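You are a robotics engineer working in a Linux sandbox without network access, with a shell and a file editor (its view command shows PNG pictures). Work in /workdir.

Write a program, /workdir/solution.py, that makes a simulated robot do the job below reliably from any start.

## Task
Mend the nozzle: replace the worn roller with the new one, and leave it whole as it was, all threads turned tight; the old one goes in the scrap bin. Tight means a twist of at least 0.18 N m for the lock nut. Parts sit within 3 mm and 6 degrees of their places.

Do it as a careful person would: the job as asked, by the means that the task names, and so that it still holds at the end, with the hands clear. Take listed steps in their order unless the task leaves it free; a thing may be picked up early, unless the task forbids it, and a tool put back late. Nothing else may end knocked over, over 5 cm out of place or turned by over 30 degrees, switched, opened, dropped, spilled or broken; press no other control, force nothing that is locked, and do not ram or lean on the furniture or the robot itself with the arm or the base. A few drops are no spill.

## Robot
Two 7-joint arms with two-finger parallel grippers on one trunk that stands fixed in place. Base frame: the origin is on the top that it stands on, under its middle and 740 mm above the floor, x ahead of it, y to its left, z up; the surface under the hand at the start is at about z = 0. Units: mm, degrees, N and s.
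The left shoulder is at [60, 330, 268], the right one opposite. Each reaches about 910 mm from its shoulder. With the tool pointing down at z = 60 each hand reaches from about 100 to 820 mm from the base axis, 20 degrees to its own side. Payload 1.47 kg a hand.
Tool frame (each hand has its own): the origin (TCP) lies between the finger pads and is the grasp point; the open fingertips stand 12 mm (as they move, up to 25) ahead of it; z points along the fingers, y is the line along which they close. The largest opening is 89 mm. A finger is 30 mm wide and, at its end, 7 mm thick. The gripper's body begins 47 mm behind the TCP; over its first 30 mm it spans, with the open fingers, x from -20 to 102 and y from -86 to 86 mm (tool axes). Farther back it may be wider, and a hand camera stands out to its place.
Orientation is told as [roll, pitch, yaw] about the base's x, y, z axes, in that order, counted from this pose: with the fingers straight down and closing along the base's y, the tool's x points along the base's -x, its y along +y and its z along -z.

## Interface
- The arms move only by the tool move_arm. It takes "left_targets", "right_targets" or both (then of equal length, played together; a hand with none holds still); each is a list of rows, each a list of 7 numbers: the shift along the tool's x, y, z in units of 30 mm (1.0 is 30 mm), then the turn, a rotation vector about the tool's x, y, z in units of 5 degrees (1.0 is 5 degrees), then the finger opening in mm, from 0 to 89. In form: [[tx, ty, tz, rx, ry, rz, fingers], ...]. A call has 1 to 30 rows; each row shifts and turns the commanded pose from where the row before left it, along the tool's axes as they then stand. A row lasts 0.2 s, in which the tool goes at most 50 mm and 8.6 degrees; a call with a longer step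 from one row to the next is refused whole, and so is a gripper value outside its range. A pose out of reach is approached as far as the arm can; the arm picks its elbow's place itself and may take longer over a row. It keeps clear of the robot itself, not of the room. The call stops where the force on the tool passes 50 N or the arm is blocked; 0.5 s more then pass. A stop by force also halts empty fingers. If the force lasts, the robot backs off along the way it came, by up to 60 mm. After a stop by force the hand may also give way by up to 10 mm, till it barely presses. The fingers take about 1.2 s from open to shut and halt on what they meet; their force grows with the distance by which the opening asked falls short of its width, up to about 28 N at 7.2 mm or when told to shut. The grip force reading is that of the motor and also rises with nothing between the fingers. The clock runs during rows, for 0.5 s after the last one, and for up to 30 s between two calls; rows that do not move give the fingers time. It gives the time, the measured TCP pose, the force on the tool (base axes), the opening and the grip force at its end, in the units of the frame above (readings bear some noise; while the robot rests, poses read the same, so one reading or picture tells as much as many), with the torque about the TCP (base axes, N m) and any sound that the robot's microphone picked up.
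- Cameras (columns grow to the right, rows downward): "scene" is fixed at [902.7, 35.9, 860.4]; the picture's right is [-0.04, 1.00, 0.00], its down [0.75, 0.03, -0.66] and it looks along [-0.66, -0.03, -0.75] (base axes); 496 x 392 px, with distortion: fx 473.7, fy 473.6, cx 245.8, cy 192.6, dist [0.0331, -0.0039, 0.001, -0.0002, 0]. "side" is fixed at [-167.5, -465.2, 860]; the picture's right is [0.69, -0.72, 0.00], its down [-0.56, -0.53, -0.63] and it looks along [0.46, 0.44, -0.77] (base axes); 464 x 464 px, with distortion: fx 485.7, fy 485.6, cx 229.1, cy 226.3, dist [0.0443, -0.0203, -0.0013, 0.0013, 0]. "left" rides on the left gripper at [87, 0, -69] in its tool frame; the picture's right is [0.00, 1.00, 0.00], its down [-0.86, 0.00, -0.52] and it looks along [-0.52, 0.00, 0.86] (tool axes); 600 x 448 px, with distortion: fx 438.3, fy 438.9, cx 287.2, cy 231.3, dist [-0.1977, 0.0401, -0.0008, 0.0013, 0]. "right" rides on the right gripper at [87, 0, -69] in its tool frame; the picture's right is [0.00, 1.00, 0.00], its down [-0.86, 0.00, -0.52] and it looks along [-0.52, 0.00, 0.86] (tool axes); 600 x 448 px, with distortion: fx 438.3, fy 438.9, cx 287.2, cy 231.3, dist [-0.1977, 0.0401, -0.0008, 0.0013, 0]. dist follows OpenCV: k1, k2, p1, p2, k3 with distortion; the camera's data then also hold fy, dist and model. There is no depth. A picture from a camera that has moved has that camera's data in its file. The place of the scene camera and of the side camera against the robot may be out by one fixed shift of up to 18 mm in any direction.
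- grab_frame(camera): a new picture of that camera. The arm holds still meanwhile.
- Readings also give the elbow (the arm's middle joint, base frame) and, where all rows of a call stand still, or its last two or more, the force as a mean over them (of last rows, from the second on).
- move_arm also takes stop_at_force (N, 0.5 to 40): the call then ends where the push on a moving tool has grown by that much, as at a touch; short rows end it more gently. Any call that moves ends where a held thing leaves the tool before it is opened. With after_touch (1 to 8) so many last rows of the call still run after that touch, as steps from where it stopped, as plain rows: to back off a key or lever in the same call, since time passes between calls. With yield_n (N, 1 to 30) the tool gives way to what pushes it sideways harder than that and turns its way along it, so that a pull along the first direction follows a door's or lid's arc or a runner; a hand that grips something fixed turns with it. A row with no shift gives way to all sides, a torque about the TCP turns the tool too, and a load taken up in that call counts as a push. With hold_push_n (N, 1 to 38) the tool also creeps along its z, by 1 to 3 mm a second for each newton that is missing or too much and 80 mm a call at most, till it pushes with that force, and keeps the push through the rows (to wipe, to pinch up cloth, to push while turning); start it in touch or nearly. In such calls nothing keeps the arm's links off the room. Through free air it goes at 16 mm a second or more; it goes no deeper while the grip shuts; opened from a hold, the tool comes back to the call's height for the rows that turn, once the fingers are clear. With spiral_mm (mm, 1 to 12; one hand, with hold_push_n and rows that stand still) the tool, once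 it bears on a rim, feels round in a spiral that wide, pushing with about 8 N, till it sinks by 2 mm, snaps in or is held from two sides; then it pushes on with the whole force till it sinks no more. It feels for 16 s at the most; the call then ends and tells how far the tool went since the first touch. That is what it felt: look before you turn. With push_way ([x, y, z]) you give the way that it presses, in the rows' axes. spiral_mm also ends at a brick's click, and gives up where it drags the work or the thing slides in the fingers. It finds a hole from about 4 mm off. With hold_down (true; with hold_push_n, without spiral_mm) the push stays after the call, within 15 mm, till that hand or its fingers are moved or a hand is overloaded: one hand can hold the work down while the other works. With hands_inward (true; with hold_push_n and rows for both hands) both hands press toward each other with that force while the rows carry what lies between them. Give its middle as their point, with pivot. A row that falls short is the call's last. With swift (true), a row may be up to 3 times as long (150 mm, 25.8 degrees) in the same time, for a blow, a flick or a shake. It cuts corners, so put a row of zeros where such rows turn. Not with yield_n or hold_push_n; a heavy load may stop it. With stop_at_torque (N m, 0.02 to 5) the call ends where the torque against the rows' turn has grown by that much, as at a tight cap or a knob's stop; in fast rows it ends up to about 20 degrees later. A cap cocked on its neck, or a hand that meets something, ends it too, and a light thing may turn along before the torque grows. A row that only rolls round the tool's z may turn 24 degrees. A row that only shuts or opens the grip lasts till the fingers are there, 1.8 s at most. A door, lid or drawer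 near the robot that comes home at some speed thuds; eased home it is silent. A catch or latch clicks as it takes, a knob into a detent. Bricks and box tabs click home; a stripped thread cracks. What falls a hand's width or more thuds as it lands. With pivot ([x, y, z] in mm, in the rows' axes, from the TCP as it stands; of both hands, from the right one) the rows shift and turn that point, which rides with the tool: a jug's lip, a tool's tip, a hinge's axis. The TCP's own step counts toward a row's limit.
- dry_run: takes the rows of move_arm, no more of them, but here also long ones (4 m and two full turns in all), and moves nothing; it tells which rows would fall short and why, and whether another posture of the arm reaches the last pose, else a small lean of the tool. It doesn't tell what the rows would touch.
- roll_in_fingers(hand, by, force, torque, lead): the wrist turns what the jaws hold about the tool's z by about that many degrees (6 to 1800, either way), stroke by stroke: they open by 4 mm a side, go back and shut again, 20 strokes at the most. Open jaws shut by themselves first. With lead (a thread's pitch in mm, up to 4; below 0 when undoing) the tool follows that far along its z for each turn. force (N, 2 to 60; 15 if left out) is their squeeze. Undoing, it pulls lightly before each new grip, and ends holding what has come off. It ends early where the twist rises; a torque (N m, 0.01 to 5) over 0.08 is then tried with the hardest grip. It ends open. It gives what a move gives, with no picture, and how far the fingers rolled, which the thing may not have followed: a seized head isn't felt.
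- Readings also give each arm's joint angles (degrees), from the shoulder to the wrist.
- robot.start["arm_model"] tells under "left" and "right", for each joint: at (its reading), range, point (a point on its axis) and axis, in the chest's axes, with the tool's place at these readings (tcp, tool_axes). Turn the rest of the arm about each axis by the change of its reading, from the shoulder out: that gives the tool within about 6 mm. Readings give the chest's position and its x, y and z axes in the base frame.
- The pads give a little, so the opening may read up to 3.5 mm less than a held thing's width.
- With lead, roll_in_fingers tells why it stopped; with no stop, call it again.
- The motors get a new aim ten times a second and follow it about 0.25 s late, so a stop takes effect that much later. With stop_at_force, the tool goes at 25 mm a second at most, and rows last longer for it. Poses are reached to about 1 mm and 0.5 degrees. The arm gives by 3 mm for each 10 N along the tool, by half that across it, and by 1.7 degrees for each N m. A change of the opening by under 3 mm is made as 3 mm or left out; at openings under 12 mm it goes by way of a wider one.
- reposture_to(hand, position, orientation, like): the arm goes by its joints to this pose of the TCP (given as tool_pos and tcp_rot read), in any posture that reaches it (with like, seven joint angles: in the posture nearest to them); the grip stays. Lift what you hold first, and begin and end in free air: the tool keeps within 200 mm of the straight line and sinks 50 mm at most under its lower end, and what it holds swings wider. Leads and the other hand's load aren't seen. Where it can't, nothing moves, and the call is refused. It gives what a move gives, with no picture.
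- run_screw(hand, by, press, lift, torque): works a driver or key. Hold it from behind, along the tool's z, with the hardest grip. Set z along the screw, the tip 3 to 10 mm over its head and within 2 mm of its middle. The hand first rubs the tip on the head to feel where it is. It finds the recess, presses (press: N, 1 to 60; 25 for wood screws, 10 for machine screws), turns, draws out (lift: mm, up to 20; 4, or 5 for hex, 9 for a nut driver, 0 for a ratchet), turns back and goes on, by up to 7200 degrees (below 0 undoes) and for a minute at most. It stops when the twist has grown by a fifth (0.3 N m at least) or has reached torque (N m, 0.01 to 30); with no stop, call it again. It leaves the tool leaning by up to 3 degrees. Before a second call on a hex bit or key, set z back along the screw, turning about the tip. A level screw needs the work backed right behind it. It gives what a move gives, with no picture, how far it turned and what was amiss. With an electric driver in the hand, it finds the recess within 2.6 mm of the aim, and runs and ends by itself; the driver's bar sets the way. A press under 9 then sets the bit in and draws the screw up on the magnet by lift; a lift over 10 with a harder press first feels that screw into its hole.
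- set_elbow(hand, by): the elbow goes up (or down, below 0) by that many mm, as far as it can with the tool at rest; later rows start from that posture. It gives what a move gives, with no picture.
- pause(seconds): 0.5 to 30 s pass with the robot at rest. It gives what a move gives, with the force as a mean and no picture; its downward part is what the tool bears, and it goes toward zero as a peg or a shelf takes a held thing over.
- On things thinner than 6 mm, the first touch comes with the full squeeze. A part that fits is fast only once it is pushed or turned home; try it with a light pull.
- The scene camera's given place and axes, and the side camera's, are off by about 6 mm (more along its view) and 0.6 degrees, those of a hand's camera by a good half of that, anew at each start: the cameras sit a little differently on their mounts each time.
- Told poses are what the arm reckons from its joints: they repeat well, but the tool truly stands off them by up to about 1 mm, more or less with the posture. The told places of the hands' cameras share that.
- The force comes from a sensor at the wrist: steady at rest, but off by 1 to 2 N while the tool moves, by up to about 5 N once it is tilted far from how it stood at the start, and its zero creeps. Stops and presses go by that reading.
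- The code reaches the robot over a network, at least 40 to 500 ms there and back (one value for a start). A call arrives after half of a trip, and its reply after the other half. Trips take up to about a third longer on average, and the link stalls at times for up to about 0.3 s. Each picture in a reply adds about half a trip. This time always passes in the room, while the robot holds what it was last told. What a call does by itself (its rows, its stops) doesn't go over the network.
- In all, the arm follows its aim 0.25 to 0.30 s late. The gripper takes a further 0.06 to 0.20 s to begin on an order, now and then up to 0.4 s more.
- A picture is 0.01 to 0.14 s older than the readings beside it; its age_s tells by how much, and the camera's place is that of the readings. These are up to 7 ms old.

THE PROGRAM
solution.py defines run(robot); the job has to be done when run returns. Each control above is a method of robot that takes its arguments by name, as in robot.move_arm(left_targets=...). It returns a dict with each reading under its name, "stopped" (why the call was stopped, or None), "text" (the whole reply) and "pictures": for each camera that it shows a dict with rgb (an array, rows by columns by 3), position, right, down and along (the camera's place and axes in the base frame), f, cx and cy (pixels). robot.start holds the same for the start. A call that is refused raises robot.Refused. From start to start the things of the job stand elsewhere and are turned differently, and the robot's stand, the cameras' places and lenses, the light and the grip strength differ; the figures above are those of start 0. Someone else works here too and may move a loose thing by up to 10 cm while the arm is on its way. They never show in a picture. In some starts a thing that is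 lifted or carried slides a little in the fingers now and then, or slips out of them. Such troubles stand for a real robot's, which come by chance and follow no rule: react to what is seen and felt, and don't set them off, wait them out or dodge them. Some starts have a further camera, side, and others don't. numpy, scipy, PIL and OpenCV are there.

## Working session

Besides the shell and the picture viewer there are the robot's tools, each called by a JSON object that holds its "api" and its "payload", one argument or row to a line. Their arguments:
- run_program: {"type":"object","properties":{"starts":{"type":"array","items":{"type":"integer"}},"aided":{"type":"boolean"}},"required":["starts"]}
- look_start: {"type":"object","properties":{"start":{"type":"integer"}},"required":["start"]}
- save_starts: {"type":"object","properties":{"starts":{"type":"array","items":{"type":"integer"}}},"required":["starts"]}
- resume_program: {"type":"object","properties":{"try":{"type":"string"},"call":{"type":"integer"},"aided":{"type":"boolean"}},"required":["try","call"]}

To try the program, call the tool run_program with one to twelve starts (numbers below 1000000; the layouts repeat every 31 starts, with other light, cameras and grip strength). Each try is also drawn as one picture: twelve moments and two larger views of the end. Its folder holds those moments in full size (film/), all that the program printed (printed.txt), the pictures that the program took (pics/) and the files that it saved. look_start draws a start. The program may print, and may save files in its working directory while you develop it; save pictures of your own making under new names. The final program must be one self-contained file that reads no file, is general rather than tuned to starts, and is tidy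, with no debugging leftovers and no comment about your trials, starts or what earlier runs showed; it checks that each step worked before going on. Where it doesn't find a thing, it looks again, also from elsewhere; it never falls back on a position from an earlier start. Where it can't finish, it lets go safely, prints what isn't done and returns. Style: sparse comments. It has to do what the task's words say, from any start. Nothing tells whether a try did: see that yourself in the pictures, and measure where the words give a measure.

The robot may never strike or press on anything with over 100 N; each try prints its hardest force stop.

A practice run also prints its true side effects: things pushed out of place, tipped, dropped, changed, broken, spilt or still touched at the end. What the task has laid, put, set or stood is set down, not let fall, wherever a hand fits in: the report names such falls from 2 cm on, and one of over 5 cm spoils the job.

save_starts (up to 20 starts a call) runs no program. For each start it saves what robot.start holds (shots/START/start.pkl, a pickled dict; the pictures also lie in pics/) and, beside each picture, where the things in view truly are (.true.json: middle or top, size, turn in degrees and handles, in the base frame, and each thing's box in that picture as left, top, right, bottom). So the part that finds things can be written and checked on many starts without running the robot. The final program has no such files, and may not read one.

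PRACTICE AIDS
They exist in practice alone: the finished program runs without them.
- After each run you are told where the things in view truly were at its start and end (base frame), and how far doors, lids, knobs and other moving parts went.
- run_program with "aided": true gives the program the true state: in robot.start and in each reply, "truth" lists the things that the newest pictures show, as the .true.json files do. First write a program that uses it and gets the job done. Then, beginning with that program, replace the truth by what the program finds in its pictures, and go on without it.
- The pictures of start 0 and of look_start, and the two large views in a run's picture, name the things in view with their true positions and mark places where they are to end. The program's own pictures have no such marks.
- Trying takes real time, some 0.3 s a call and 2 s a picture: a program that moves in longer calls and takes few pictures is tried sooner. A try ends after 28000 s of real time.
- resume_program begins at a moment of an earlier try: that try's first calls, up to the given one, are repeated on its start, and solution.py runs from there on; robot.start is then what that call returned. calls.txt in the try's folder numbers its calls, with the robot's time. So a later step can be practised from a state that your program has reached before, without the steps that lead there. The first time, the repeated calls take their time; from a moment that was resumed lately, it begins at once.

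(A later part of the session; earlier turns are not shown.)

{"api": "run_program", "payload": {
  "starts": [8,21,0,5,27,13,10,19],
  "aided": true
}}

```text
start 8: the program ran to its end; ended at 886 s after 439 calls; force stops 0; side effects: none; picture: runs/028_start8/film.png
truly, at the start (base frame, mm): new roller middle [226.0, -470.0, 24.0], turned 162.0 degrees; sole plate middle [306.0, -130.0, 45.0], turned -90.0 degrees; lock nut middle [352.0, -54.0, 46.0], turned -90.0 degrees; lock nut middle [352.0, -206.0, 46.0], turned -90.0 degrees; worn roller middle [284.0, -130.0, 36.0], turned -90.0 degrees; leaflet middle [603.0, -71.0, 133.0], turned -97.0 degrees; turbo nozzle middle [339.0, -130.0, 31.0], turned -90.0 degrees; scrap bin middle [265.0, 195.0, 35.0], turned -90.0 degrees
truly, at the end (base frame, mm): new roller middle [226.0, -470.0, 24.0], turned 162.0 degrees; sole plate middle [306.0, -131.0, 45.0], turned -90.0 degrees; lock nut middle [352.0, -55.0, 46.0], turned -90.0 degrees; lock nut middle [429.0, -363.0, 9.0], turned -12.0 degrees; worn roller middle [284.0, -131.0, 36.0], turned -90.0 degrees; scrap bin top [265.0, 195.0, 8.0], turned -90.0 degrees; scrap bin middle [265.0, 195.0, 35.0], turned -90.0 degrees
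Setback: the fingers missed the lock nut.

start 21: the program ran to its end; ended at 779 s after 371 calls; force stops 0; side effects: none; picture: runs/028_start21/film.png
truly, at the start (base frame, mm): new roller middle [295.0, -324.0, 23.0], turned -150.0 degrees; sole plate middle [306.0, -30.0, 45.0], turned -90.0 degrees; lock nut middle [352.0, 46.0, 46.0], turned -90.0 degrees; lock nut middle [352.0, -106.0, 46.0], turned -90.0 degrees; worn roller middle [284.0, -30.0, 36.0], turned -90.0 degrees; scrap bin top [265.0, 295.0, 8.0], turned -90.0 degrees; leaflet middle [580.0, 48.0, 133.0], turned -85.0 degrees; turbo nozzle middle [338.0, -30.0, 31.0], turned -90.0 degrees; scrap bin middle [265.0, 295.0, 35.0], turned -90.0 degrees
truly, at the end (base frame, mm):

start 0: the program ran to its end; ended at 787 s after 381 calls; force stops 0; side effects: none; picture: runs/028_start0/film.png
truly, at the start (base frame, mm): new roller middle [277.0, -348.0, 23.0], turned 124.0 degrees; sole plate middle [306.0, 20.0, 45.0], turned -90.0 degrees; lock nut middle [352.0, 96.0, 46.0], turned -90.0 degrees; lock nut middle [352.0, -56.0, 46.0], turned -90.0 degrees; worn roller middle [284.0, 20.0, 36.0], turned -90.0 degrees; scrap bin top [265.0, 345.0, 8.0], turned -90.0 degrees; turbo nozzle middle [339.0, 20.0, 31.0], turned -90.0 degrees; scrap bin middle [265.0, 345.0, 35.0], turned -90.0 degrees; leaflet middle [581.0, 81.0, 133.0], turned -100.0 degrees
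truly, at the end (base frame, mm): new roller middle [277.0, -348.0, 23.0], turned 124.0 degrees; sole plate middle [307.0, 20.0, 45.0], turned -90.0 degrees; lock nut middle [396.0, 217.0, 9.0], turned 83.0 degrees; lock nut middle [353.0, -56.0, 46.0], turned -90.0 degrees; worn roller middle [285.0, 20.0, 36.0], turned -90.0 degrees; scrap bin top [265.0, 345.0, 8.0], turned -90.0 degrees; scrap bin middle [265.0, 345.0, 35.0], turned -90.0 degrees
Setback: the lock nut slipped out of the fingers.

start 5: the program ran to its end; ended at 899 s after 450 calls; force stops 0; side effects: none; picture: runs/028_start5/film.png
truly, at the start (base frame, mm): new roller middle [154.0, -172.0, 23.0], turned -36.0 degrees; sole plate middle [306.0, 70.0, 45.0], turned -90.0 degrees; lock nut middle [352.0, 146.0, 46.0], turned -90.0 degrees; lock nut middle [352.0, -6.0, 46.0], turned -90.0 degrees; worn roller middle [284.0, 70.0, 36.0], turned -90.0 degrees; scrap bin top [265.0, 395.0, 8.0], turned -90.0 degrees; scrap bin middle [265.0, 395.0, 35.0], turned -90.0 degrees; leaflet middle [567.0, 79.0, 133.0], turned -93.0 degrees; turbo nozzle middle [339.0, 70.0, 31.0], turned -90.0 degrees
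truly, at the end (base frame, mm): new roller middle [154.0, -172.0, 23.0], turned -36.0 degrees; sole plate middle [306.0, 69.0, 45.0], turned -90.0 degrees; lock nut middle [343.0, 38.0, 47.0], turned 67.0 degrees; lock nut middle [352.0, -7.0, 46.0], turned -90.0 degrees; worn roller middle [284.0, 69.0, 36.0], turned -90.0 degrees; scrap bin top [265.0, 395.0, 8.0], turned -90.0 degrees; scrap bin middle [265.0, 395.0, 35.0], turned -90.0 degrees
Setback: the fingers can't get at the lock nut.
Setback: the fingers can't get at the lock nut.
Setback: the lock nut has moved.
Setback: the fingers can't get at the lock nut.
Setback: the lock nut has moved.
Setback: the fingers can't get at the lock nut.
Setback: the fingers can't get at the lock nut.
Setback: the right hand was held up (out of reach).
Setback: the fingers can't get at the lock nut.
Setback: the lock nut has moved.
Setback: the lock nut has moved.
LOST

start 27: the program ran to its end; ended at 1329 s after 592 calls; force stops 0; side effects: none; picture: runs/028_start27/film.png
truly, at the start (base frame, mm): new roller middle [159.0, -163.0, 23.0], turned -33.0 degrees; sole plate middle [306.0, 170.0, 45.0], turned -90.0 degrees; lock nut middle [352.0, 246.0, 46.0], turned -90.0 degrees; lock nut middle [352.0, 94.0, 46.0], turned -90.0 degrees; worn roller middle [284.0, 170.0, 36.0], turned -90.0 degrees; scrap bin top [265.0, 495.0, 8.0], turned -90.0 degrees; leaflet middle [620.0, 129.0, 133.0], turned -89.0 degrees; scrap bin middle [265.0, 495.0, 35.0], turned -90.0 degrees; turbo nozzle middle [339.0, 170.0, 31.0], turned -90.0 degrees
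truly, at the end (base frame, mm): new roller middle [159.0, -163.0, 23.0], turned -33.0 degrees; sole plate middle [305.0, 169.0, 45.0], turned -90.0 degrees; lock nut middle [433.0, 346.0, 9.0], turned -14.0 degrees; lock nut middle [339.0, 81.0, 46.0], turned 52.0 degrees; worn roller middle [284.0, 168.0, 36.0], turned -90.0 degrees; scrap bin top [265.0, 495.0, 8.0], turned -90.0 degrees; scrap bin middle [265.0, 495.0, 35.0], turned -90.0 degrees
Setback: the fingers can't get at the lock nut.
Setback: the lock nut has moved.
Setback: the fingers missed the lock nut.
Setback: the fingers can't get at the lock nut.
Setback: the fingers can't get at the lock nut.
Setback: the fingers missed the lock nut.
Setback: the fingers can't get at the lock nut.
Setback: the fingers missed the lock nut.
Setback: the fingers can't get at the lock nut.
Setback: the fingers can't get at the lock nut.
Setback: the fingers can't get at the lock nut.
LOST

start 13: the program ran to its end; ended at 746 s after 339 calls; force stops 0; side effects: none; picture: runs/028_start13/film.png
truly, at the start (base frame, mm): new roller middle [350.0, -388.0, 21.0], turned -72.0 degrees; sole plate middle [306.0, -30.0, 45.0], turned -90.0 degrees; lock nut middle [352.0, 46.0, 46.0], turned -90.0 degrees; lock nut middle [352.0, -106.0, 46.0], turned -90.0 degrees; worn roller middle [284.0, -30.0, 36.0], turned -90.0 degrees; scrap bin top [265.0, 295.0, 8.0], turned -90.0 degrees; leaflet middle [594.0, 54.0, 133.0], turned -79.0 degrees; turbo nozzle middle [338.0, -30.0, 31.0], turned -90.0 degrees; scrap bin middle [265.0, 295.0, 35.0], turned -90.0 degrees
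truly, at the end (base frame, mm): new roller middle [347.0, -390.0, 21.0], turned -72.0 degrees; sole plate middle [306.0, -31.0, 45.0], turned -90.0 degrees; lock nut middle [352.0, 45.0, 46.0], turned -90.0 degrees; lock nut middle [340.0, -141.0, 59.0], turned -64.0 degrees; worn roller middle [284.0, -31.0, 36.0], turned -90.0 degrees; scrap bin top [265.0, 295.0, 8.0], turned -90.0 degrees; scrap bin middle [265.0, 295.0, 35.0], turned -90.0 degrees
Setback: the lock nut slipped out of the fingers.

start 10: the program ran to its end; ended at 977 s after 424 calls; force stops 0; side effects: none; picture: runs/028_start10/film.png
truly, at the start (base frame, mm): new roller middle [301.0, -427.0, 22.0], turned -18.0 degrees; sole plate middle [306.0, -80.0, 45.0], turned -90.0 degrees; lock nut middle [352.0, -4.0, 46.0], turned -90.0 degrees; lock nut middle [352.0, -156.0, 46.0], turned -90.0 degrees; worn roller middle [284.0, -80.0, 36.0], turned -90.0 degrees; scrap bin top [265.0, 245.0, 8.0], turned -90.0 degrees; turbo nozzle middle [338.0, -80.0, 31.0], turned -90.0 degrees; leaflet middle [593.0, -176.0, 133.0], turned -87.0 degrees; scrap bin middle [265.0, 245.0, 35.0], turned -90.0 degrees
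truly, at the end (base frame, mm): 
Setback: the fingers missed the lock nut.

start 19: the program ran to its end; ended at 1536 s after 864 calls; force stops 0; side effects: none; picture: runs/028_start19/film.png
truly, at the start (base frame, mm): new roller middle [292.0, -336.0, 23.0], turned 31.0 degrees; sole plate middle [306.0, -30.0, 45.0], turned -90.0 degrees; lock nut middle [352.0, 46.0, 46.0], turned -90.0 degrees; lock nut middle [352.0, -106.0, 46.0], turned -90.0 degrees; worn roller middle [284.0, -30.0, 36.0], turned -90.0 degrees; scrap bin top [265.0, 295.0, 8.0], turned -90.0 degrees; leaflet middle [574.0, 60.0, 133.0], turned -92.0 degrees; turbo nozzle middle [338.0, -30.0, 31.0], turned -90.0 degrees; scrap bin middle [265.0, 295.0, 35.0], turned -90.0 degrees
truly, at the end (base frame, mm): new roller middle [292.0, -336.0, 23.0], turned 31.0 degrees; sole plate middle [305.0, -31.0, 45.0], turned -90.0 degrees; lock nut middle [352.0, 45.0, 46.0], turned -90.0 degrees; lock nut middle [355.0, -258.0, 15.0], turned -9.0 degrees; worn roller middle [283.0, -31.0, 36.0], turned -90.0 degrees; scrap bin top [265.0, 295.0, 8.0], turned -90.0 degrees; scrap bin middle [265.0, 295.0, 35.0], turned -90.0 degrees
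Setback: the lock nut is not to be seen.
Setback: the lock nut is not to be seen.
Setback: the lock nut is not to be seen.
Setback: the lock nut is not to be seen.
Setback: the lock nut is not to be seen.
Setback: the lock nut is not to be seen.
Setback: the lock nut is not to be seen.
Setback: the lock nut is not to be seen.
Setback: the lock nut is not to be seen.
```

```bash
cd /workdir; ls; wc -l src/*.py tools/*.py; ls runs | tail -30; cat tools/build.sh
```

```text
__pycache__
pics
runs
shots
solution.py
src
start0
tools
view
  159 src/hand.py
  711 src/job.py
  156 src/motion.py
  171 src/parts.py
  208 src/vision.py
   73 tools/base.py
   55 tools/cam.py
   22 tools/dbg.py
   48 tools/drops.py
   17 tools/ik.py
   36 tools/lib.py
   54 tools/log.py
   15 tools/mont.py
    4 tools/sub.py
   11 tools/summ.py
 1740 total
023_start5
023_start7
023_start8
023_start9
024_start17
025_start9
026_start1
026_start10
026_start13
026_start17
026_start2
026_start27
026_start3
026_start4
026_start5
026_start6
026_start8
026_start9
027_start21
027_start3
027_start4
027_start8
028_start0
028_start10
028_start13
028_start19
028_start21
028_start27
028_start5
028_start8
#!/bin/bash
# build.sh dev [extra files] | final
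cd /workdir
if [ "$1" = final ]; then cat src/{motion,vision,parts,hand,job}.py | grep -v '#D$' > solution.py
else shift; cat src/{motion,vision,parts,hand,job}.py tools/log.py "$@" > solution.py; fi
python3 -m py_compile solution.py && wc -l solution.py
```

```bash
cd /workdir; cat src/motion.py
```

```text
import contextlib
import itertools
import math

import cv2
import numpy as np
from scipy.spatial.transform import Rotation

DOWN = np.diag([-1.0, 1.0, -1.0, 1.0])
TIME_LIMIT, TRIES = 3000, 14
SHOULDERS = {"left": (60, 330), "right": (60, -330)}


def pose(x=0.0, y=0.0, z=0.0, yaw=0.0, pitch=0.0, roll=0.0):
    frame = np.eye(4)
    frame[:3, :3] = Rotation.from_euler("xyz", [roll, pitch, yaw], degrees=True).as_matrix()
    frame[:3, 3] = x, y, z
    return frame


def inv(frame):
    return np.linalg.inv(frame)


def apply(frame, points):
    return np.asarray(points, float) @ frame[:3, :3].T + frame[:3, 3]


def heading(frame):
    return math.degrees(math.atan2(-frame[0, 1], frame[1, 1]))


def turn_of(frame):
    return Rotation.from_matrix(frame[:3, :3]).as_rotvec(degrees=True)


def step_pose(six):
    frame = np.eye(4)
    frame[:3, :3] = Rotation.from_rotvec(six[3:], degrees=True).as_matrix()
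    frame[:3, 3] = six[:3]
    return frame


def raised(frame, by):
    return pose(z=by) @ frame


def at_height(frame, z):
    return raised(frame, z - frame[2, 3])


def wrapped(angle, period=360):
    return (angle + period / 2) % period - period / 2


class OutOfTime(Exception):
    pass


class Setback(Exception):
    """A try at a step went wrong; the step can be taken up again."""


class Arm:
    """One arm; `aim` tracks the commanded tool pose that the rows are relative to."""

    def __init__(self, robot, name):
        self.robot, self.name = robot, name
        self.reply = robot.start
        self.deadline = robot.start["t"] + TIME_LIMIT
        self.aim = self.tool
        self.opening = 0.0 if self.read("grasp_force") > 5 else min(self.width, 89.0)

    def read(self, key):
        return self.reply[f"{self.name}_{key}"]

    @property
    def tool(self):
        roll, pitch, yaw = self.read("tcp_rot")
        return pose(*self.read("tool_pos"), yaw, pitch, roll) @ DOWN

    @property
    def width(self):
        return self.read("grip_width")

    @property
    def force(self):
        return np.array(self.reply.get(f"{self.name}_mean force", self.read("ft_force")), float)

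    def wrist_turn(self, frame):
        """Heading counted from the wrist's end stop, and the bearing of that stop."""
        x, y = SHOULDERS[self.name]
        stop = math.degrees(math.atan2(frame[1, 3] - y, frame[0, 3] - x))
        return (heading(frame) - stop) % 360, stop

    def path(self, goal, step, turn):
        """Poses from the aim to the goal, wide of the arm's base and turning the way that the wrist allows."""
        start = self.aim
        joint = self.read("joint angles")[6]
        wound = (180 + joint if self.name == "left" else 180 - joint) + self.wrist_turn(start)[1]
        yaw0 = wound + wrapped(heading(start) - wound)
        yaw1 = sum(self.wrist_turn(goal))
        shift = goal[:3, 3] - start[:3, 3]
        if abs(wrapped(yaw1 - yaw0)) < 5 and np.linalg.norm(shift[:2]) < 50:
            yaw1 = yaw0 + wrapped(yaw1 - yaw0)
        lean0 = pose(yaw=-yaw0) @ start
        lean = turn_of(inv(lean0) @ pose(yaw=-yaw1) @ goal)
        base = np.array(SHOULDERS[self.name])
        closest = min(np.linalg.norm(start[:2, 3] - base), np.linalg.norm(goal[:2, 3] - base), 240)
        line = start[:3, 3] + np.outer(np.linspace(0, 1, 41), shift)
        out = line[:, :2] - base
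        line[:, :2] = base + out * np.maximum(closest / np.linalg.norm(out, axis=1, keepdims=True), 1)
        way = np.r_[0, np.cumsum(np.linalg.norm(np.diff(line, axis=0), axis=1) + 1e-9)]
        count = max(math.ceil(way[-1] / step), math.ceil((abs(yaw1 - yaw0) + np.linalg.norm(lean)) / turn))
        frames = [start]
        for share in np.arange(1, count + 1) / count:
            frame = pose(yaw=yaw0 + share * (yaw1 - yaw0)) @ lean0 @ step_pose([0, 0, 0, *(share * lean)])
            frame[:3, 3] = [np.interp(share * way[-1], way, axis) for axis in line.T]
            frames.append(frame)
        return frames

    def play(self, rows, **options):
        """Runs rows of (mm, degrees, opening); true if they were stopped or fell short."""
        if self.reply["t"] > self.deadline:
            raise OutOfTime
        scaled = [[float(v) for v in np.divide(row, [30, 30, 30, 5, 5, 5, 1])] for row in rows]
        self.reply = self.robot.move_arm(**{f"{self.name}_targets": scaled}, **options)
        self.opening = rows[-1][6]
        pivot = pose(*options.get("pivot", (0, 0, 0)))
        before = self.aim
        for row in rows:
            self.aim = self.aim @ pivot @ step_pose(row[:6]) @ inv(pivot)
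        miss = inv(self.aim) @ self.tool
        miss = np.r_[miss[:3, 3], turn_of(miss)]
        short = np.linalg.norm(miss[:3]) > 6 or np.linalg.norm(miss[3:]) > 4
        if self.reply["stopped"] or "hold_push_n" in options or short:
            self.aim = self.tool
        elif np.linalg.norm(self.force) < 4:
            far = np.linalg.norm(self.aim[:3, 3] - before[:3, 3]) > 60 or np.linalg.norm(miss[:3]) > 1.5
            self.aim = self.aim @ step_pose(miss * (0.7 if far else 0.25))
        return bool(self.reply["stopped"]) or (short and "hold_push_n" not in options)

    def move(self, *goals, opening=None, step=45.0, turn=8.0, rest=0, **options):
        opening = self.opening if opening is None else opening
        for goal in goals:
            frames = self.path(goal, step, turn)
            steps = [inv(a) @ b for a, b in zip(frames, frames[1:])]
            rows = [[*s[:3, 3], *turn_of(s), opening] for s in steps] + [[0] * 6 + [opening]] * rest
            for first in range(0, len(rows), 30):
                if self.play(rows[first:first + 30], **options):
                    return True
        return False

    def fingers(self, opening):
        self.play([[0] * 6 + [opening]] * 3)
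        return self.width
```

```bash
cd /workdir; cat src/vision.py
```

```text
# ---------------------------------------------------------------- pictures

LIGHT, RED, BLUE, TAN = np.array([[1 / 3, 1 / 3, 1 / 3], [1, -1, 0], [-1, 0, 1], [-0.7, 2, -0.6]])
CAMERA = pose(87, 0, -69, pitch=-31.1) @ pose(yaw=90)


class Eye:
    """A hand camera with its own white balance and its measured offset on the mount."""

    def __init__(self):
        self.mount = np.eye(4)
        self.gain = None


def shares(rgb):
    return np.moveaxis(rgb / (rgb.sum(2, keepdims=True) + 30), 2, 0)


class View:
    def __init__(self, picture, eye):
        self.eye = eye
        left, _, right = np.linalg.svd(np.array([picture[k] for k in ("right", "down", "along")], float).T)
        self.told = np.eye(4)
        self.told[:3, :3], self.told[:3, 3] = left @ right, picture["position"]
        self.lens = np.array([[picture["f"], 0, picture["cx"]], [0, picture["fy"], picture["cy"]], [0, 0, 1]])
        self.dist = np.array(picture["dist"], float)
        rgb = cv2.GaussianBlur(np.asarray(picture["rgb"], np.float32), (0, 0), 0.8)
        if eye.gain is None:
            lit = rgb[(rgb.min(2) > 45) & (rgb.max(2) < 240)]
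            eye.gain = 1 / np.median(lit / lit.mean(1, keepdims=True), axis=0)
        self.rgb = rgb * eye.gain

    @property
    def frame(self):
        return self.told @ self.eye.mount

    @property
    def tool(self):
        """The tool pose that goes with this picture."""
        return self.told @ inv(CAMERA)

    def project(self, points):
        local = apply(inv(self.frame), points)
        depth = np.maximum(local[:, 2], 1.0)
        x, y = np.clip(local[:, 0] / depth, -1.3, 1.3), np.clip(local[:, 1] / depth, -1.3, 1.3)
        k1, k2, p1, p2, k3 = self.dist
        r = x * x + y * y
        radial = 1 + r * (k1 + r * (k2 + r * k3))
        bent = np.c_[x * radial + 2 * p1 * x * y + p2 * (r + 2 * x * x),
                     y * radial + p1 * (r + 2 * y * y) + 2 * p2 * x * y]
        return bent * np.diag(self.lens)[:2] + self.lens[:2, 2]

    def inside(self, pixels, margin=2):
        return ((pixels >= margin) & (pixels < np.array(self.rgb.shape[1::-1]) - 1 - margin)).all(-1)

    def rays(self, pixels):
        flat = cv2.undistortPointsIter(np.asarray(pixels, float).reshape(-1, 1, 2), self.lens, self.dist,
                                       None, None, (cv2.TERM_CRITERIA_COUNT, 20, 0)).reshape(-1, 2)
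        return np.c_[flat, np.ones(len(flat))] @ self.frame[:3, :3].T

    def onto(self, pixels, z):
        rays, origin = self.rays(pixels), self.frame[:3, 3]
        return origin + rays * ((z - origin[2]) / np.minimum(rays[:, 2], -0.05))[:, None]

    @property
    def red(self):
        r, g, b = shares(self.rgb)
        return (r - g > 0.17) & (g - b < 0.07)

    @property
    def blue(self):
        r, g, b = shares(self.rgb)
        return (b - r > 0.16) & (b - g > 0.06)

    def tan(self, least):
        r, g, b = shares(cv2.GaussianBlur(self.rgb, (0, 0), 1.2))
        mask = (g - b > least) & (g - b < 0.05) & (r - g < 0.08)
        return cv2.morphologyEx(mask.astype(np.uint8), cv2.MORPH_OPEN, np.ones((9, 9), np.uint8))

    def blobs(self, mask, z, bridge=1):
        """Outlines laid onto a height, as (place with y along the length, length, width)."""
        mask = cv2.morphologyEx(mask.astype(np.uint8), cv2.MORPH_CLOSE, np.ones((bridge, bridge), np.uint8))
        found = []
        for contour in cv2.findContours(mask, cv2.RETR_EXTERNAL, cv2.CHAIN_APPROX_NONE)[0]:
            if len(contour) >= 20:
                middle, size, angle = cv2.minAreaRect(self.onto(contour, z)[:, :2].astype(np.float32))
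                found.append((pose(*middle, z, angle - 90 * (size[0] > size[1])), max(size), min(size)))
        return found

    def nearer(self, place, share):
        """The place slid along its line of sight to that share of its distance."""
        return pose(*(share - 1) * (place[:3, 3] - self.frame[:3, 3])) @ place


# ---------------------------------------------------------------- edge models
# An edge sample is a point, its tangent, a point within the shape and the colour that is stronger within.

def line(start, end, within, colour, spacing=4.0):
    start, end = np.array(start, float), np.array(end, float)
    length = np.linalg.norm(end - start)
    count = max(2, round(length / spacing))
    points = start + np.outer((np.arange(count) + 1) / (count + 1), end - start)
    return np.c_[points, np.tile(np.r_[(end - start) / length, within, colour], (count, 1))]


def rectangle(x0, x1, y0, y1, z, colour):
    corners = [(x0, y0, z), (x1, y0, z), (x1, y1, z), (x0, y1, z)]
    within = np.mean(corners, axis=0)
    return np.vstack([line(corners[i - 1], corners[i], within, colour, 4.0 if i % 2 == 0 else 2.0) for i in range(4)])


def brinks(camera, x0, x1, y0, y1, z, colour, hollow=False):
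    """Those sides of a top's or a hole's outline that hide their own wall from the camera."""
    edges = rectangle(x0, x1, y0, y1, z, colour)
    outward = np.cross(edges[:, 3:6], [0, 0, -1 if hollow else 1])
    return edges[((camera - edges[:, :3]) * outward).sum(1) < 0.15 * (camera[2] - z)]


def arc(middle, radius, within, colour, facing=0.0, half=math.pi, count=24):
    angles = facing + half * np.linspace(-1, 1, count + 2)[1:-1]
    out = np.c_[np.cos(angles), np.sin(angles), np.zeros(count)]
    return np.c_[middle + radius * out, -out[:, 1], out[:, 0], out[:, 2], np.tile(np.r_[within, colour], (count, 1))]


def cylinder(camera, radius, low, high, colour, spacing=4.0, faces=True):
    """The outline of a cylinder along z as seen from the camera, with or without its end faces."""
    facing = math.atan2(camera[1], camera[0])
    seen = math.acos(min(radius / max(math.hypot(*camera[:2]), 1e-6), 1.0))
    within = (0, 0, (low + high) / 2)
    edges = []
    for end, z in ((-1, low), (1, high)):
        middle = np.array([0, 0, z])
        if faces and end * (camera[2] - z) > 0:
            edges.append(arc(middle, radius, middle, colour, facing + math.pi, math.pi - seen))
        elif seen:
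            edges.append(arc(middle, radius, within, colour, facing, seen, 16))
        if seen:
            x, y = radius * math.cos(facing + end * seen), radius * math.sin(facing + end * seen)
            edges.append(line((x, y, low), (x, y, high), within, colour, spacing))
    return np.vstack(edges)


def beside(edges, camera, radius, low, high):
    """The samples whose lines of sight pass by a cylinder along z."""
    sight = edges[:, :3] - camera
    ends = np.sort((np.array([low, high]) - camera[2]) / (sight[:, 2:] + 1e-9), axis=1)
    nearest = np.clip(-(sight[:, :2] @ camera[:2]) / ((sight[:, :2] ** 2).sum(1) + 1e-9), *ends.T)
    return edges[np.linalg.norm(camera[:2] + nearest[:, None] * sight[:, :2], axis=1) > radius]


def match(view, place, edges, reach):
    """Seeks each sample's edge across its direction. Gives points, normals, offsets and the count in view."""
    points = apply(place, edges[:, :3])
    pixels = view.project(points)
    keep = view.inside(pixels, 4)
    if not keep.any():
        return np.zeros((0, 3)), np.zeros((0, 2)), np.zeros(0), 0
    edges, points, pixels = edges[keep], points[keep], pixels[keep]
    along = view.project(apply(place, edges[:, :3] + 0.2 * edges[:, 3:6])) - pixels
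    normals = along[:, ::-1] * [1, -1] / (np.linalg.norm(along, axis=1, keepdims=True) + 1e-9)
    normals *= np.sign(((pixels - view.project(apply(place, edges[:, 6:9]))) * normals).sum(1))[:, None]
    steps = np.arange(-reach - 2, reach + 3)
    probes = (pixels[:, None] + steps[None, :, None] * normals[:, None]).astype(np.float32)
    colours = cv2.remap(view.rgb, probes, None, cv2.INTER_LINEAR, borderMode=cv2.BORDER_REPLICATE)
    profile = (colours * edges[:, None, 9:]).sum(2)
    fall = (profile[:, :-2] - profile[:, 2:]) / 2
    before, here, after = fall[:, :-2], fall[:, 1:-1], fall[:, 2:]
    peaks = np.where((here >= before) & (here >= after), here, 0)
    best = np.argmax(peaks * np.exp(-0.5 * (steps[2:-2] / reach) ** 2), axis=1)
    before, here, after, peak = (a[np.arange(len(best)), best] for a in (before, here, after, peaks))
    offsets = best - reach + 0.5 * (after - before) / np.maximum(2 * here - before - after, 1e-6)
    good = peak > 4.0
    return points[good], normals[good], ((pixels * normals).sum(1) + offsets)[good], len(points)


def fit(views, shape, place, slack, reaches=(10, 6, 3, 2), calibrate=False):
    """Moves a shape (and with calibrate the camera's mount) onto its edges in the views.

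    slack is the expected error of the place along and about its own axes. Gives the place and the
    share of samples in view that found their edge.
    """
    start, eye = place, views[0].eye
    slack = np.r_[slack, [6, 6, 12, 1, 1, 1] if calibrate else []]
    change, score = np.zeros(len(slack)), 0.0
    mount = eye.mount

    def misses(change, matches):
        if calibrate:
            eye.mount = mount @ step_pose(change[6:])
        moved = start @ step_pose(change[:6]) @ inv(place)
        return np.concatenate([(view.project(apply(moved, points)) * normals).sum(1) - offsets
                               for view, (points, normals, offsets, _) in zip(views, matches)])

    for reach in reaches:
        matches = [match(v, place, shape(apply(inv(place), v.frame[:3, 3])), reach) for v in views]
        if sum(len(m[0]) for m in matches) < 12:
            return place, 0.0
        for _ in range(4):
            miss = misses(change, matches)
            slopes = np.array([misses(change + 0.01 * unit, matches) - miss for unit in np.eye(len(slack))]).T / 0.01
            weights = 0.25 / (1 + (miss / (0.25 * reach)) ** 2)
            change = change - np.linalg.solve(slopes.T @ (slopes * weights[:, None]) + np.diag(slack ** -2.0),
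                                              slopes.T @ (miss * weights) + change / slack ** 2)
        score = (np.abs(misses(change, matches)) < 1.5).sum() / sum(m[3] for m in matches)
        place = start @ step_pose(change[:6])
    return place, score
```

```bash
cd /workdir; cat src/parts.py
```

```text
# ---------------------------------------------------------------- the parts
# Nozzle and plate share a frame: origin on the table under the tab, x toward the neck, y along the roller.

STUD_Y, STUD_TOP, DECK_Z, SHELF_Z, RIM_Z, PLATE_Z = 76.0, 47.5, 34.0, 37.0, 52.0, 55.0
WHEEL, BOSS = (12.5, -5.5, 5.5), (6.1, -12.1, -5.5)
NUT_STANDS, NUT_SEATED, NUT_LOOSE = 12.1, 49.1, 55.0
SEAT = pose(-68.0, 0, 36.0)
DRUM_RADIUS, DRUM_HALF, ROLLER_HALF, TUFT_RADIUS, TUFT_TWIST = 19.0, 99.5, 115.5, 21.3, 1.385
BIN_X, BIN_Y, BIN_Z, BIN_FLOOR = 70.0, 145.0, 70.0, 8.0
ALONG_Y = pose(roll=-90)
FLAT, LEVEL, FREE = (4, 4, 0.01, 0.01, 0.01, 3), (8, 8, 8, 6, 0.01, 6), (8, 8, 8, 6, 6, 6)

STRIPS = np.vstack([rectangle(-41.9, -31, y, y + 65, PLATE_Z + 0.3, RED) for y in (-95.1, 30.1)])
HOLES = np.vstack([arc((0, y, SHELF_Z), 3.8, (0, y, SHELF_Z), -LIGHT) for y in (-STUD_Y, STUD_Y)])


def plate_shape(camera):
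    return np.vstack([STRIPS, brinks(camera, -87.9, -48.2, -102, 102, PLATE_Z, -LIGHT, hollow=True)])


def held_plate_shape(camera):
    return np.vstack([STRIPS, HOLES])


def shell_shape(camera):
    edges = brinks(camera, -106.5, -29.7, -124, 124, RIM_Z, -BLUE)
    return edges[edges[:, 0] < -30]


def stud_shape(camera):
    return cylinder(camera, 2.9, SHELF_Z - 0.5, STUD_TOP, -BLUE, 1.5)


def bin_shape(camera):
    return brinks(camera, -BIN_X, BIN_X, -BIN_Y, BIN_Y, BIN_Z, RED)


def nut_shape(camera):
    edges = [beside(cylinder(camera, *one, BLUE, 2.5), camera, *other) for one, other in ((WHEEL, BOSS), (BOSS, WHEEL))]
    if abs(camera[2]) > 0.5 * np.linalg.norm(camera):
        face = np.array([0, 0, WHEEL[2] if camera[2] > 0 else BOSS[1]])
        edges.append(arc(face, 3.1, face, -BLUE))
    return np.vstack(edges)


def drum_shape(camera, colour=BLUE):
    edges = cylinder(apply(inv(ALONG_Y), camera), DRUM_RADIUS, -DRUM_HALF, DRUM_HALF, colour, faces=False)
    edges[:, :9] = apply(ALONG_Y, edges[:, :9].reshape(-1, 3)).reshape(-1, 9)
    return edges


def worn_shape(camera):
    return drum_shape(camera, TAN)


def nut_height(slant):
    """How high the wheel's middle is when the nut touches the table at that slant."""
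    sine, cosine = math.sin(math.radians(slant)), math.cos(math.radians(slant))
    return max(radius * sine - z * cosine for radius, *ends in (WHEEL, BOSS) for z in ends)


def at_hand(place, farthest):
    return 30 < place[0, 3] < farthest and abs(place[1, 3]) < 760


def best_fit(view, shape, guesses, slack, least):
    place, score = max((fit([view], shape, guess, slack) for guess in guesses), key=lambda f: f[1], default=(None, 0))
    return [place] if score > least else []


def find_plate(view):
    strips = [place for place, length, width in view.blobs(view.red, 40) if 50 < length < 80 and width < 18]
    guesses = []
    for one, other in itertools.permutations(strips, 2):
        x, y, _ = other[:3, 3] - one[:3, 3]
        if 105 < math.hypot(x, y) < 145:
            middle = pose(*(one[:3, 3] + other[:3, 3]) / 2, math.degrees(math.atan2(-x, y)))
            guesses.append(view.nearer(middle, 125.2 / math.hypot(x, y)) @ pose(36.5, 0, -PLATE_Z))
    plates = best_fit(view, plate_shape, guesses, FREE, 0.6)
    flat = [plate @ pose(-50, 0, PLATE_Z) @ pose(pitch=math.degrees(plate[2, 0])) @ pose(50, 0, -PLATE_Z)
            for plate in plates if abs(plate[2, 0]) < 0.1]
    return best_fit(view, plate_shape, flat, LEVEL, 0.6) or plates


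def find_bin(view):
    guesses = [at_height(place, 0) for place, length, width in view.blobs(view.red, BIN_Z, 5)
               if length > 1.8 * BIN_Y and width > 1.7 * BIN_X]
    return best_fit(view, bin_shape, guesses, (10, 10, 0.01, 0.01, 0.01, 5), 0.5)


def find_nuts(view):
    turns = [pose(), pose(pitch=180)] + [pose(yaw=yaw, pitch=90) for yaw in range(0, 360, 45)]
    nuts = []
    for place, length, width in view.blobs(view.blue, 30):
        if 14 < width < 36 and length < 45 and at_hand(place, 770):
            nuts += (best_fit(view, nut_shape, [place], (5, 5, 20, 2, 2, 1), 0.9)
                     or best_fit(view, nut_shape, [place @ turn for turn in turns], (12, 12, 12, 12, 12, 12), 0.6))
    return nuts


def settled_nut(views, place):
    """A nut that stands on the table may be either way up; only one of them fits at its own height."""
    guesses = [pose(*place[:2, 3], nut_height(slant), pitch=slant) for slant in (0, 180)]
    return max((fit(views, nut_shape, guess, (8, 8, 0.5, 0.5, 0.5, 0.5)) for guess in guesses), key=lambda f: f[1])


def find_leaflet(view, nozzle):
    """The middle of the leaflet's foot, from the two near corners of its warm white paper."""
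    r, _, b = shares(cv2.GaussianBlur(view.rgb, (0, 0), 1.5))
    paper = (r - b > 0.02) & (view.rgb.mean(2) > 60)
    paper = cv2.morphologyEx(paper.astype(np.uint8), cv2.MORPH_OPEN, np.ones((7, 7), np.uint8))
    points = view.onto(np.argwhere(paper)[:, ::-1], 0) if paper.any() else np.zeros((0, 3))
    points = points[(np.abs(apply(inv(nozzle), points)[:, :2] - [180, 0]) < [120, 480]).all(1)]
    if not len(points):
        return []
    right, left = (points[np.argmin(points @ [1, slope, 0])] for slope in (0.6, -0.6))
    x, y, _ = left - right
    return [pose(*(left + right) / 2, math.degrees(math.atan2(-x, y)))] * bool(390 < math.hypot(x, y) < 450)


def find_roller(view, masks, shape):
    guesses = [view.nearer(place, share) for mask in masks for place, length, width in view.blobs(mask, 30, 11)
               if 150 < length < 290 and 25 < width < 70 and at_hand(place, 505)
               for share in (1, 2.1 * DRUM_HALF / length)]
    return best_fit(view, shape, guesses, (8, 8, 15, 10, 0.01, 6), 0.5)


def find_new_roller(view):
    return find_roller(view, [view.blue], drum_shape)


def find_worn_roller(view):
    return find_roller(view, [view.tan(least) for least in (0.005, 0.011, 0.017)], worn_shape)


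def squared(view, roller):
    """The roller's place turned about its axis to be square to its end blocks, going by its four tuft rows."""
    around, along = np.meshgrid(np.radians(np.arange(-180, 180, 3.0)), np.arange(-90, 90, 1.0))
    around, along = around.ravel(), along.ravel()
    normals = np.c_[np.sin(around), 0 * along, np.cos(around)]
    points = TUFT_RADIUS * normals + np.outer(along, [0, 1, 0])
    sight = apply(inv(roller), view.frame[:3, 3]) - points
    pixels = view.project(apply(roller, points))
    seen = view.inside(pixels) & ((sight * normals).sum(1) > 0.6 * np.linalg.norm(sight, axis=1))
    r, g, b = view.rgb[tuple(pixels[seen].round().astype(int).T[::-1])].T
    weights = np.clip((r + g) / 2 - b + 20, 0, None) * (g > 50)
    phase = weights @ np.exp(4j * (around - np.radians(TUFT_TWIST * along))[seen])
    return roller @ pose(pitch=np.angle(phase, deg=True) / 4)


# ---------------------------------------------------------------- room on the table

TABLE_X, TABLE_Y, CELL = (60, 460), (-560, 560), 4
CELLS = np.mgrid[TABLE_X[0]:TABLE_X[1]:CELL, TABLE_Y[0]:TABLE_Y[1]:CELL, 0:1].reshape(3, -1).T
CELL_ROWS = len(range(*TABLE_X, CELL))


def bare_table(view):
    """For each cell, whether it is seen as part of a wide, plain, grey area."""
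    rgb = cv2.GaussianBlur(view.rgb, (0, 0), 1.0) + 20
    light = np.log(rgb.mean(2))
    plain = (np.hypot(*np.gradient(light)) < 0.022) & (np.ptp(rgb, axis=2) < 0.25 * rgb.mean(2)) & (light > 3.9)
    _, labels, stats, _ = cv2.connectedComponentsWithStats(
        cv2.morphologyEx(plain.astype(np.uint8), cv2.MORPH_OPEN, np.ones((7, 7), np.uint8)), connectivity=4)
    wide = (stats[:, cv2.CC_STAT_AREA] > 0.06 * plain.size)[labels] & (labels > 0)
    pixels = view.project(CELLS)
    bare = view.inside(pixels)
    bare[bare] = wide[tuple(pixels[bare].round().astype(int).T[::-1])]
    return bare
```

```bash
cd /workdir; cat src/hand.py
```

```text
# ---------------------------------------------------------------- the hands

CLEAR_Z, HOVER, REACH = 125.0, 70.0, 660.0
LEAFLET_X, LEAFLET_CLEAR_Z = 440.0, 300.0
EASY_POSTURE = [-34, -35, 0, 130, 0, 85, -34]


def apart(one, other):
    return math.hypot(*(one[:2, 3] - other[:2, 3]))


def lean(frame):
    return math.degrees(math.acos(np.clip(frame[2, 2], -1, 1)))


def outlook(target, distance, yaw, pitch):
    """The tool pose from which the hand's camera has the target in the middle."""
    frame = pose(yaw=yaw, pitch=pitch) @ DOWN
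    return pose(*(target[:3, 3] - (frame @ CAMERA @ pose(z=distance))[:3, 3])) @ frame


def outline(opening):
    """Points on the outside of the gripper, in the tool frame."""
    half = opening / 2
    finger = [(x, half + y, 25) for x in (-15.5, 0, 15.5) for y in (0, 7)]
    finger += [(x, half + y, z) for x in (-7, 7) for y, z in ((14.6, 17), (22, -5), (34, -20))]
    body = [(x, y, -47) for x in (-20, 20, 60, 102) for y in (0, 25)] + [(0, half + 42, -47), (115, 25, -80)]
    body += [(-20, 0, -75), (-20, 45, -75), (-42, 0, -100), (-25, 50, -100)]
    body += [(x, y, z) for x, y in ((-50, 0), (-35, 40), (0, 55), (60, 30)) for z in (-130, -165, -200)]
    points = np.array(finger + body, float)
    return np.vstack([points, points * [1, -1, 1]])


class Hand(Arm):
    def __init__(self, robot, name):
        super().__init__(robot, name)
        x, y = SHOULDERS[name]
        self.eye, self.rest = Eye(), pose(x + 240, 1.5 * y, 350, 180) @ DOWN
        self.load, self.grip, self.bite, self.stuck = None, None, 0.0, False

    def snap(self):
        return View(self.robot.grab_frame(camera=self.name)["pictures"][self.name], self.eye)

    def stretch(self, frame):
        return apart(frame, pose(*SHOULDERS[self.name]))

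    def strain(self, frame):
        """Zero for a pose that the arm takes easily; grows beyond its reach or its joints' ranges."""
        wrist = frame @ pose(z=-247)
        span = math.hypot(self.stretch(wrist) - 76, wrist[2, 3] - 268)
        return (max(abs(self.wrist_turn(frame)[0] - 180) - 155, 0) + max(lean(frame @ DOWN) - 62, 0)
                + max(self.stretch(frame) - REACH, span - 640, 0)
                + max(200 - self.stretch(frame @ pose(z=-150)), 165 - span, 0) / 5)

    def go(self, *goals, **options):
        if self.move(*goals, **options):
            log("heldup", self, goals[-1], np.array(self.read("joint angles")))  #D
            self.stuck = not self.reply["stopped"]
            raise Setback(f"the {self.name} hand was held up ({self.reply['stopped'] or 'out of reach'})")

    def travel(self, goal, over=CLEAR_Z, **options):
        """Up, across and down."""
        if max(self.aim[0, 3], goal[0, 3]) > LEAFLET_X:
            over = max(over, LEAFLET_CLEAR_Z)
        if self.aim[2, 3] < (CLEAR_Z - 15 if self.stuck else over - 3):
            self.go(at_height(self.aim, over))
        self.unwind()
        self.raise_elbow()
        self.go(*[at_height(goal, over)] * bool(goal[2, 3] < over - 3), goal, **options)

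    def unwind(self, limit=110):
        """Brings an arm that has wound itself up back to an easy posture."""
        if self.stuck or abs(self.read("joint angles")[2]) > limit:
            log("unwind", self, np.array(self.read("joint angles")))  #D
            self.move(self.rest)
            self.stuck = False
            self.reply = self.robot.reposture_to(hand=self.name, position=self.rest[:3, 3].tolist(),
                                                 orientation=[0, 0, 180], like=EASY_POSTURE)
            self.aim = self.tool

    def raise_elbow(self):
        elbow = np.array(self.read("elbow"))[:2] - SHOULDERS[self.name]
        x, y = self.aim[:2, 3] - SHOULDERS[self.name]
        if abs(x * elbow[1] - y * elbow[0]) > 140 * math.hypot(x, y):
            log("elbow", self, np.array(self.read("elbow")), np.array(self.read("joint angles")))  #D
            self.reply = self.robot.set_elbow(hand=self.name, by=200)
            self.aim = self.tool

    def stand_by(self):
        if np.linalg.norm(self.rest[:3, 3] - self.aim[:3, 3]) > 20:
            self.travel(self.rest, opening=89)

    def close_on(self, name, least, most):
        self.bite = self.fingers(0)
        if not least < self.bite < most:
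            raise Setback(f"the fingers missed the {name}")

    @property
    def holds(self):
        return self.opening == 0 and self.width > max(self.bite - 8, 4)

    @property
    def held(self):
        """Where the load is."""
        return self.tool @ inv(self.grip)

    def bear(self, goal, **options):
        """Moves the load to the goal; true if it touched something."""
        stopped = self.move(goal @ self.grip, **options)
        if not self.holds:
            log("slip", self, self.reply["stopped"])  #D
            raise Setback(f"the {self.load.name} slipped out of the fingers")
        return stopped

    def lift(self, over):
        here = self.aim @ inv(self.grip)
        if here[2, 3] < over - 3 and self.bear(at_height(here, over), step=5, stop_at_force=10):
            raise Setback(f"the {self.load.name} is caught")

    def carry(self, goal, over):
        """Lifts the load, gives it the goal's tilt and takes it across to above the goal."""
        self.lift(over)
        tool = goal @ self.grip
        tilted = pose(yaw=heading(self.aim) - heading(tool)) @ tool @ inv(self.grip)
        tilted[:3, 3] = *(self.aim @ inv(self.grip))[:2, 3], over
        if 2 < np.linalg.norm(turn_of(inv(self.held) @ tilted)) < 40:
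            self.convey(tilted, over)
        self.convey(goal, over)

    def carry_then_tilt(self, goal, over):
        """Takes the load away from the leaflet, across with the tool upright, and tilts it above the goal."""
        self.lift(over)
        here = self.aim @ inv(self.grip)
        if here[0, 3] > LEAFLET_X:
            self.convey(pose(x=LEAFLET_X - 40 - here[0, 3]) @ here, over, stop_at_force=6)
        for yaw in (self.wrist_turn(self.aim)[0] + self.wrist_turn(goal)[1], heading(goal @ self.grip)):
            upright = pose(yaw=yaw) @ DOWN @ inv(self.grip)
            self.convey(pose(*goal[:3, 3] - upright[:3, 3]) @ upright, over)
        self.convey(goal, over, stop_at_force=10)

    def convey(self, place, over, **options):
        if self.bear(at_height(place, over), step=self.load.pace, turn=7, **options):
            log("convey", self, np.array(self.read("joint angles")), self.reply["stopped"])  #D
            raise Setback(f"the {self.load.name} was held up on its way")

    def lower(self, goal, force=3.0):
        """Lowers the load till it touches; gives its height above the goal."""
        gap = self.held[2, 3] - goal[2, 3]
        self.bear(raised(goal, gap), step=10, turn=3)
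        self.bear(raised(goal, -5), step=max(2.0, (gap + 6) / 30), stop_at_force=force)
        return self.held[2, 3] - goal[2, 3]

    def release(self):
        if self.load:
            self.load.place, self.load = self.held, None
        self.fingers(min(self.width + 6, 89))
        self.go(self.aim @ pose(z=-35), step=12)
```

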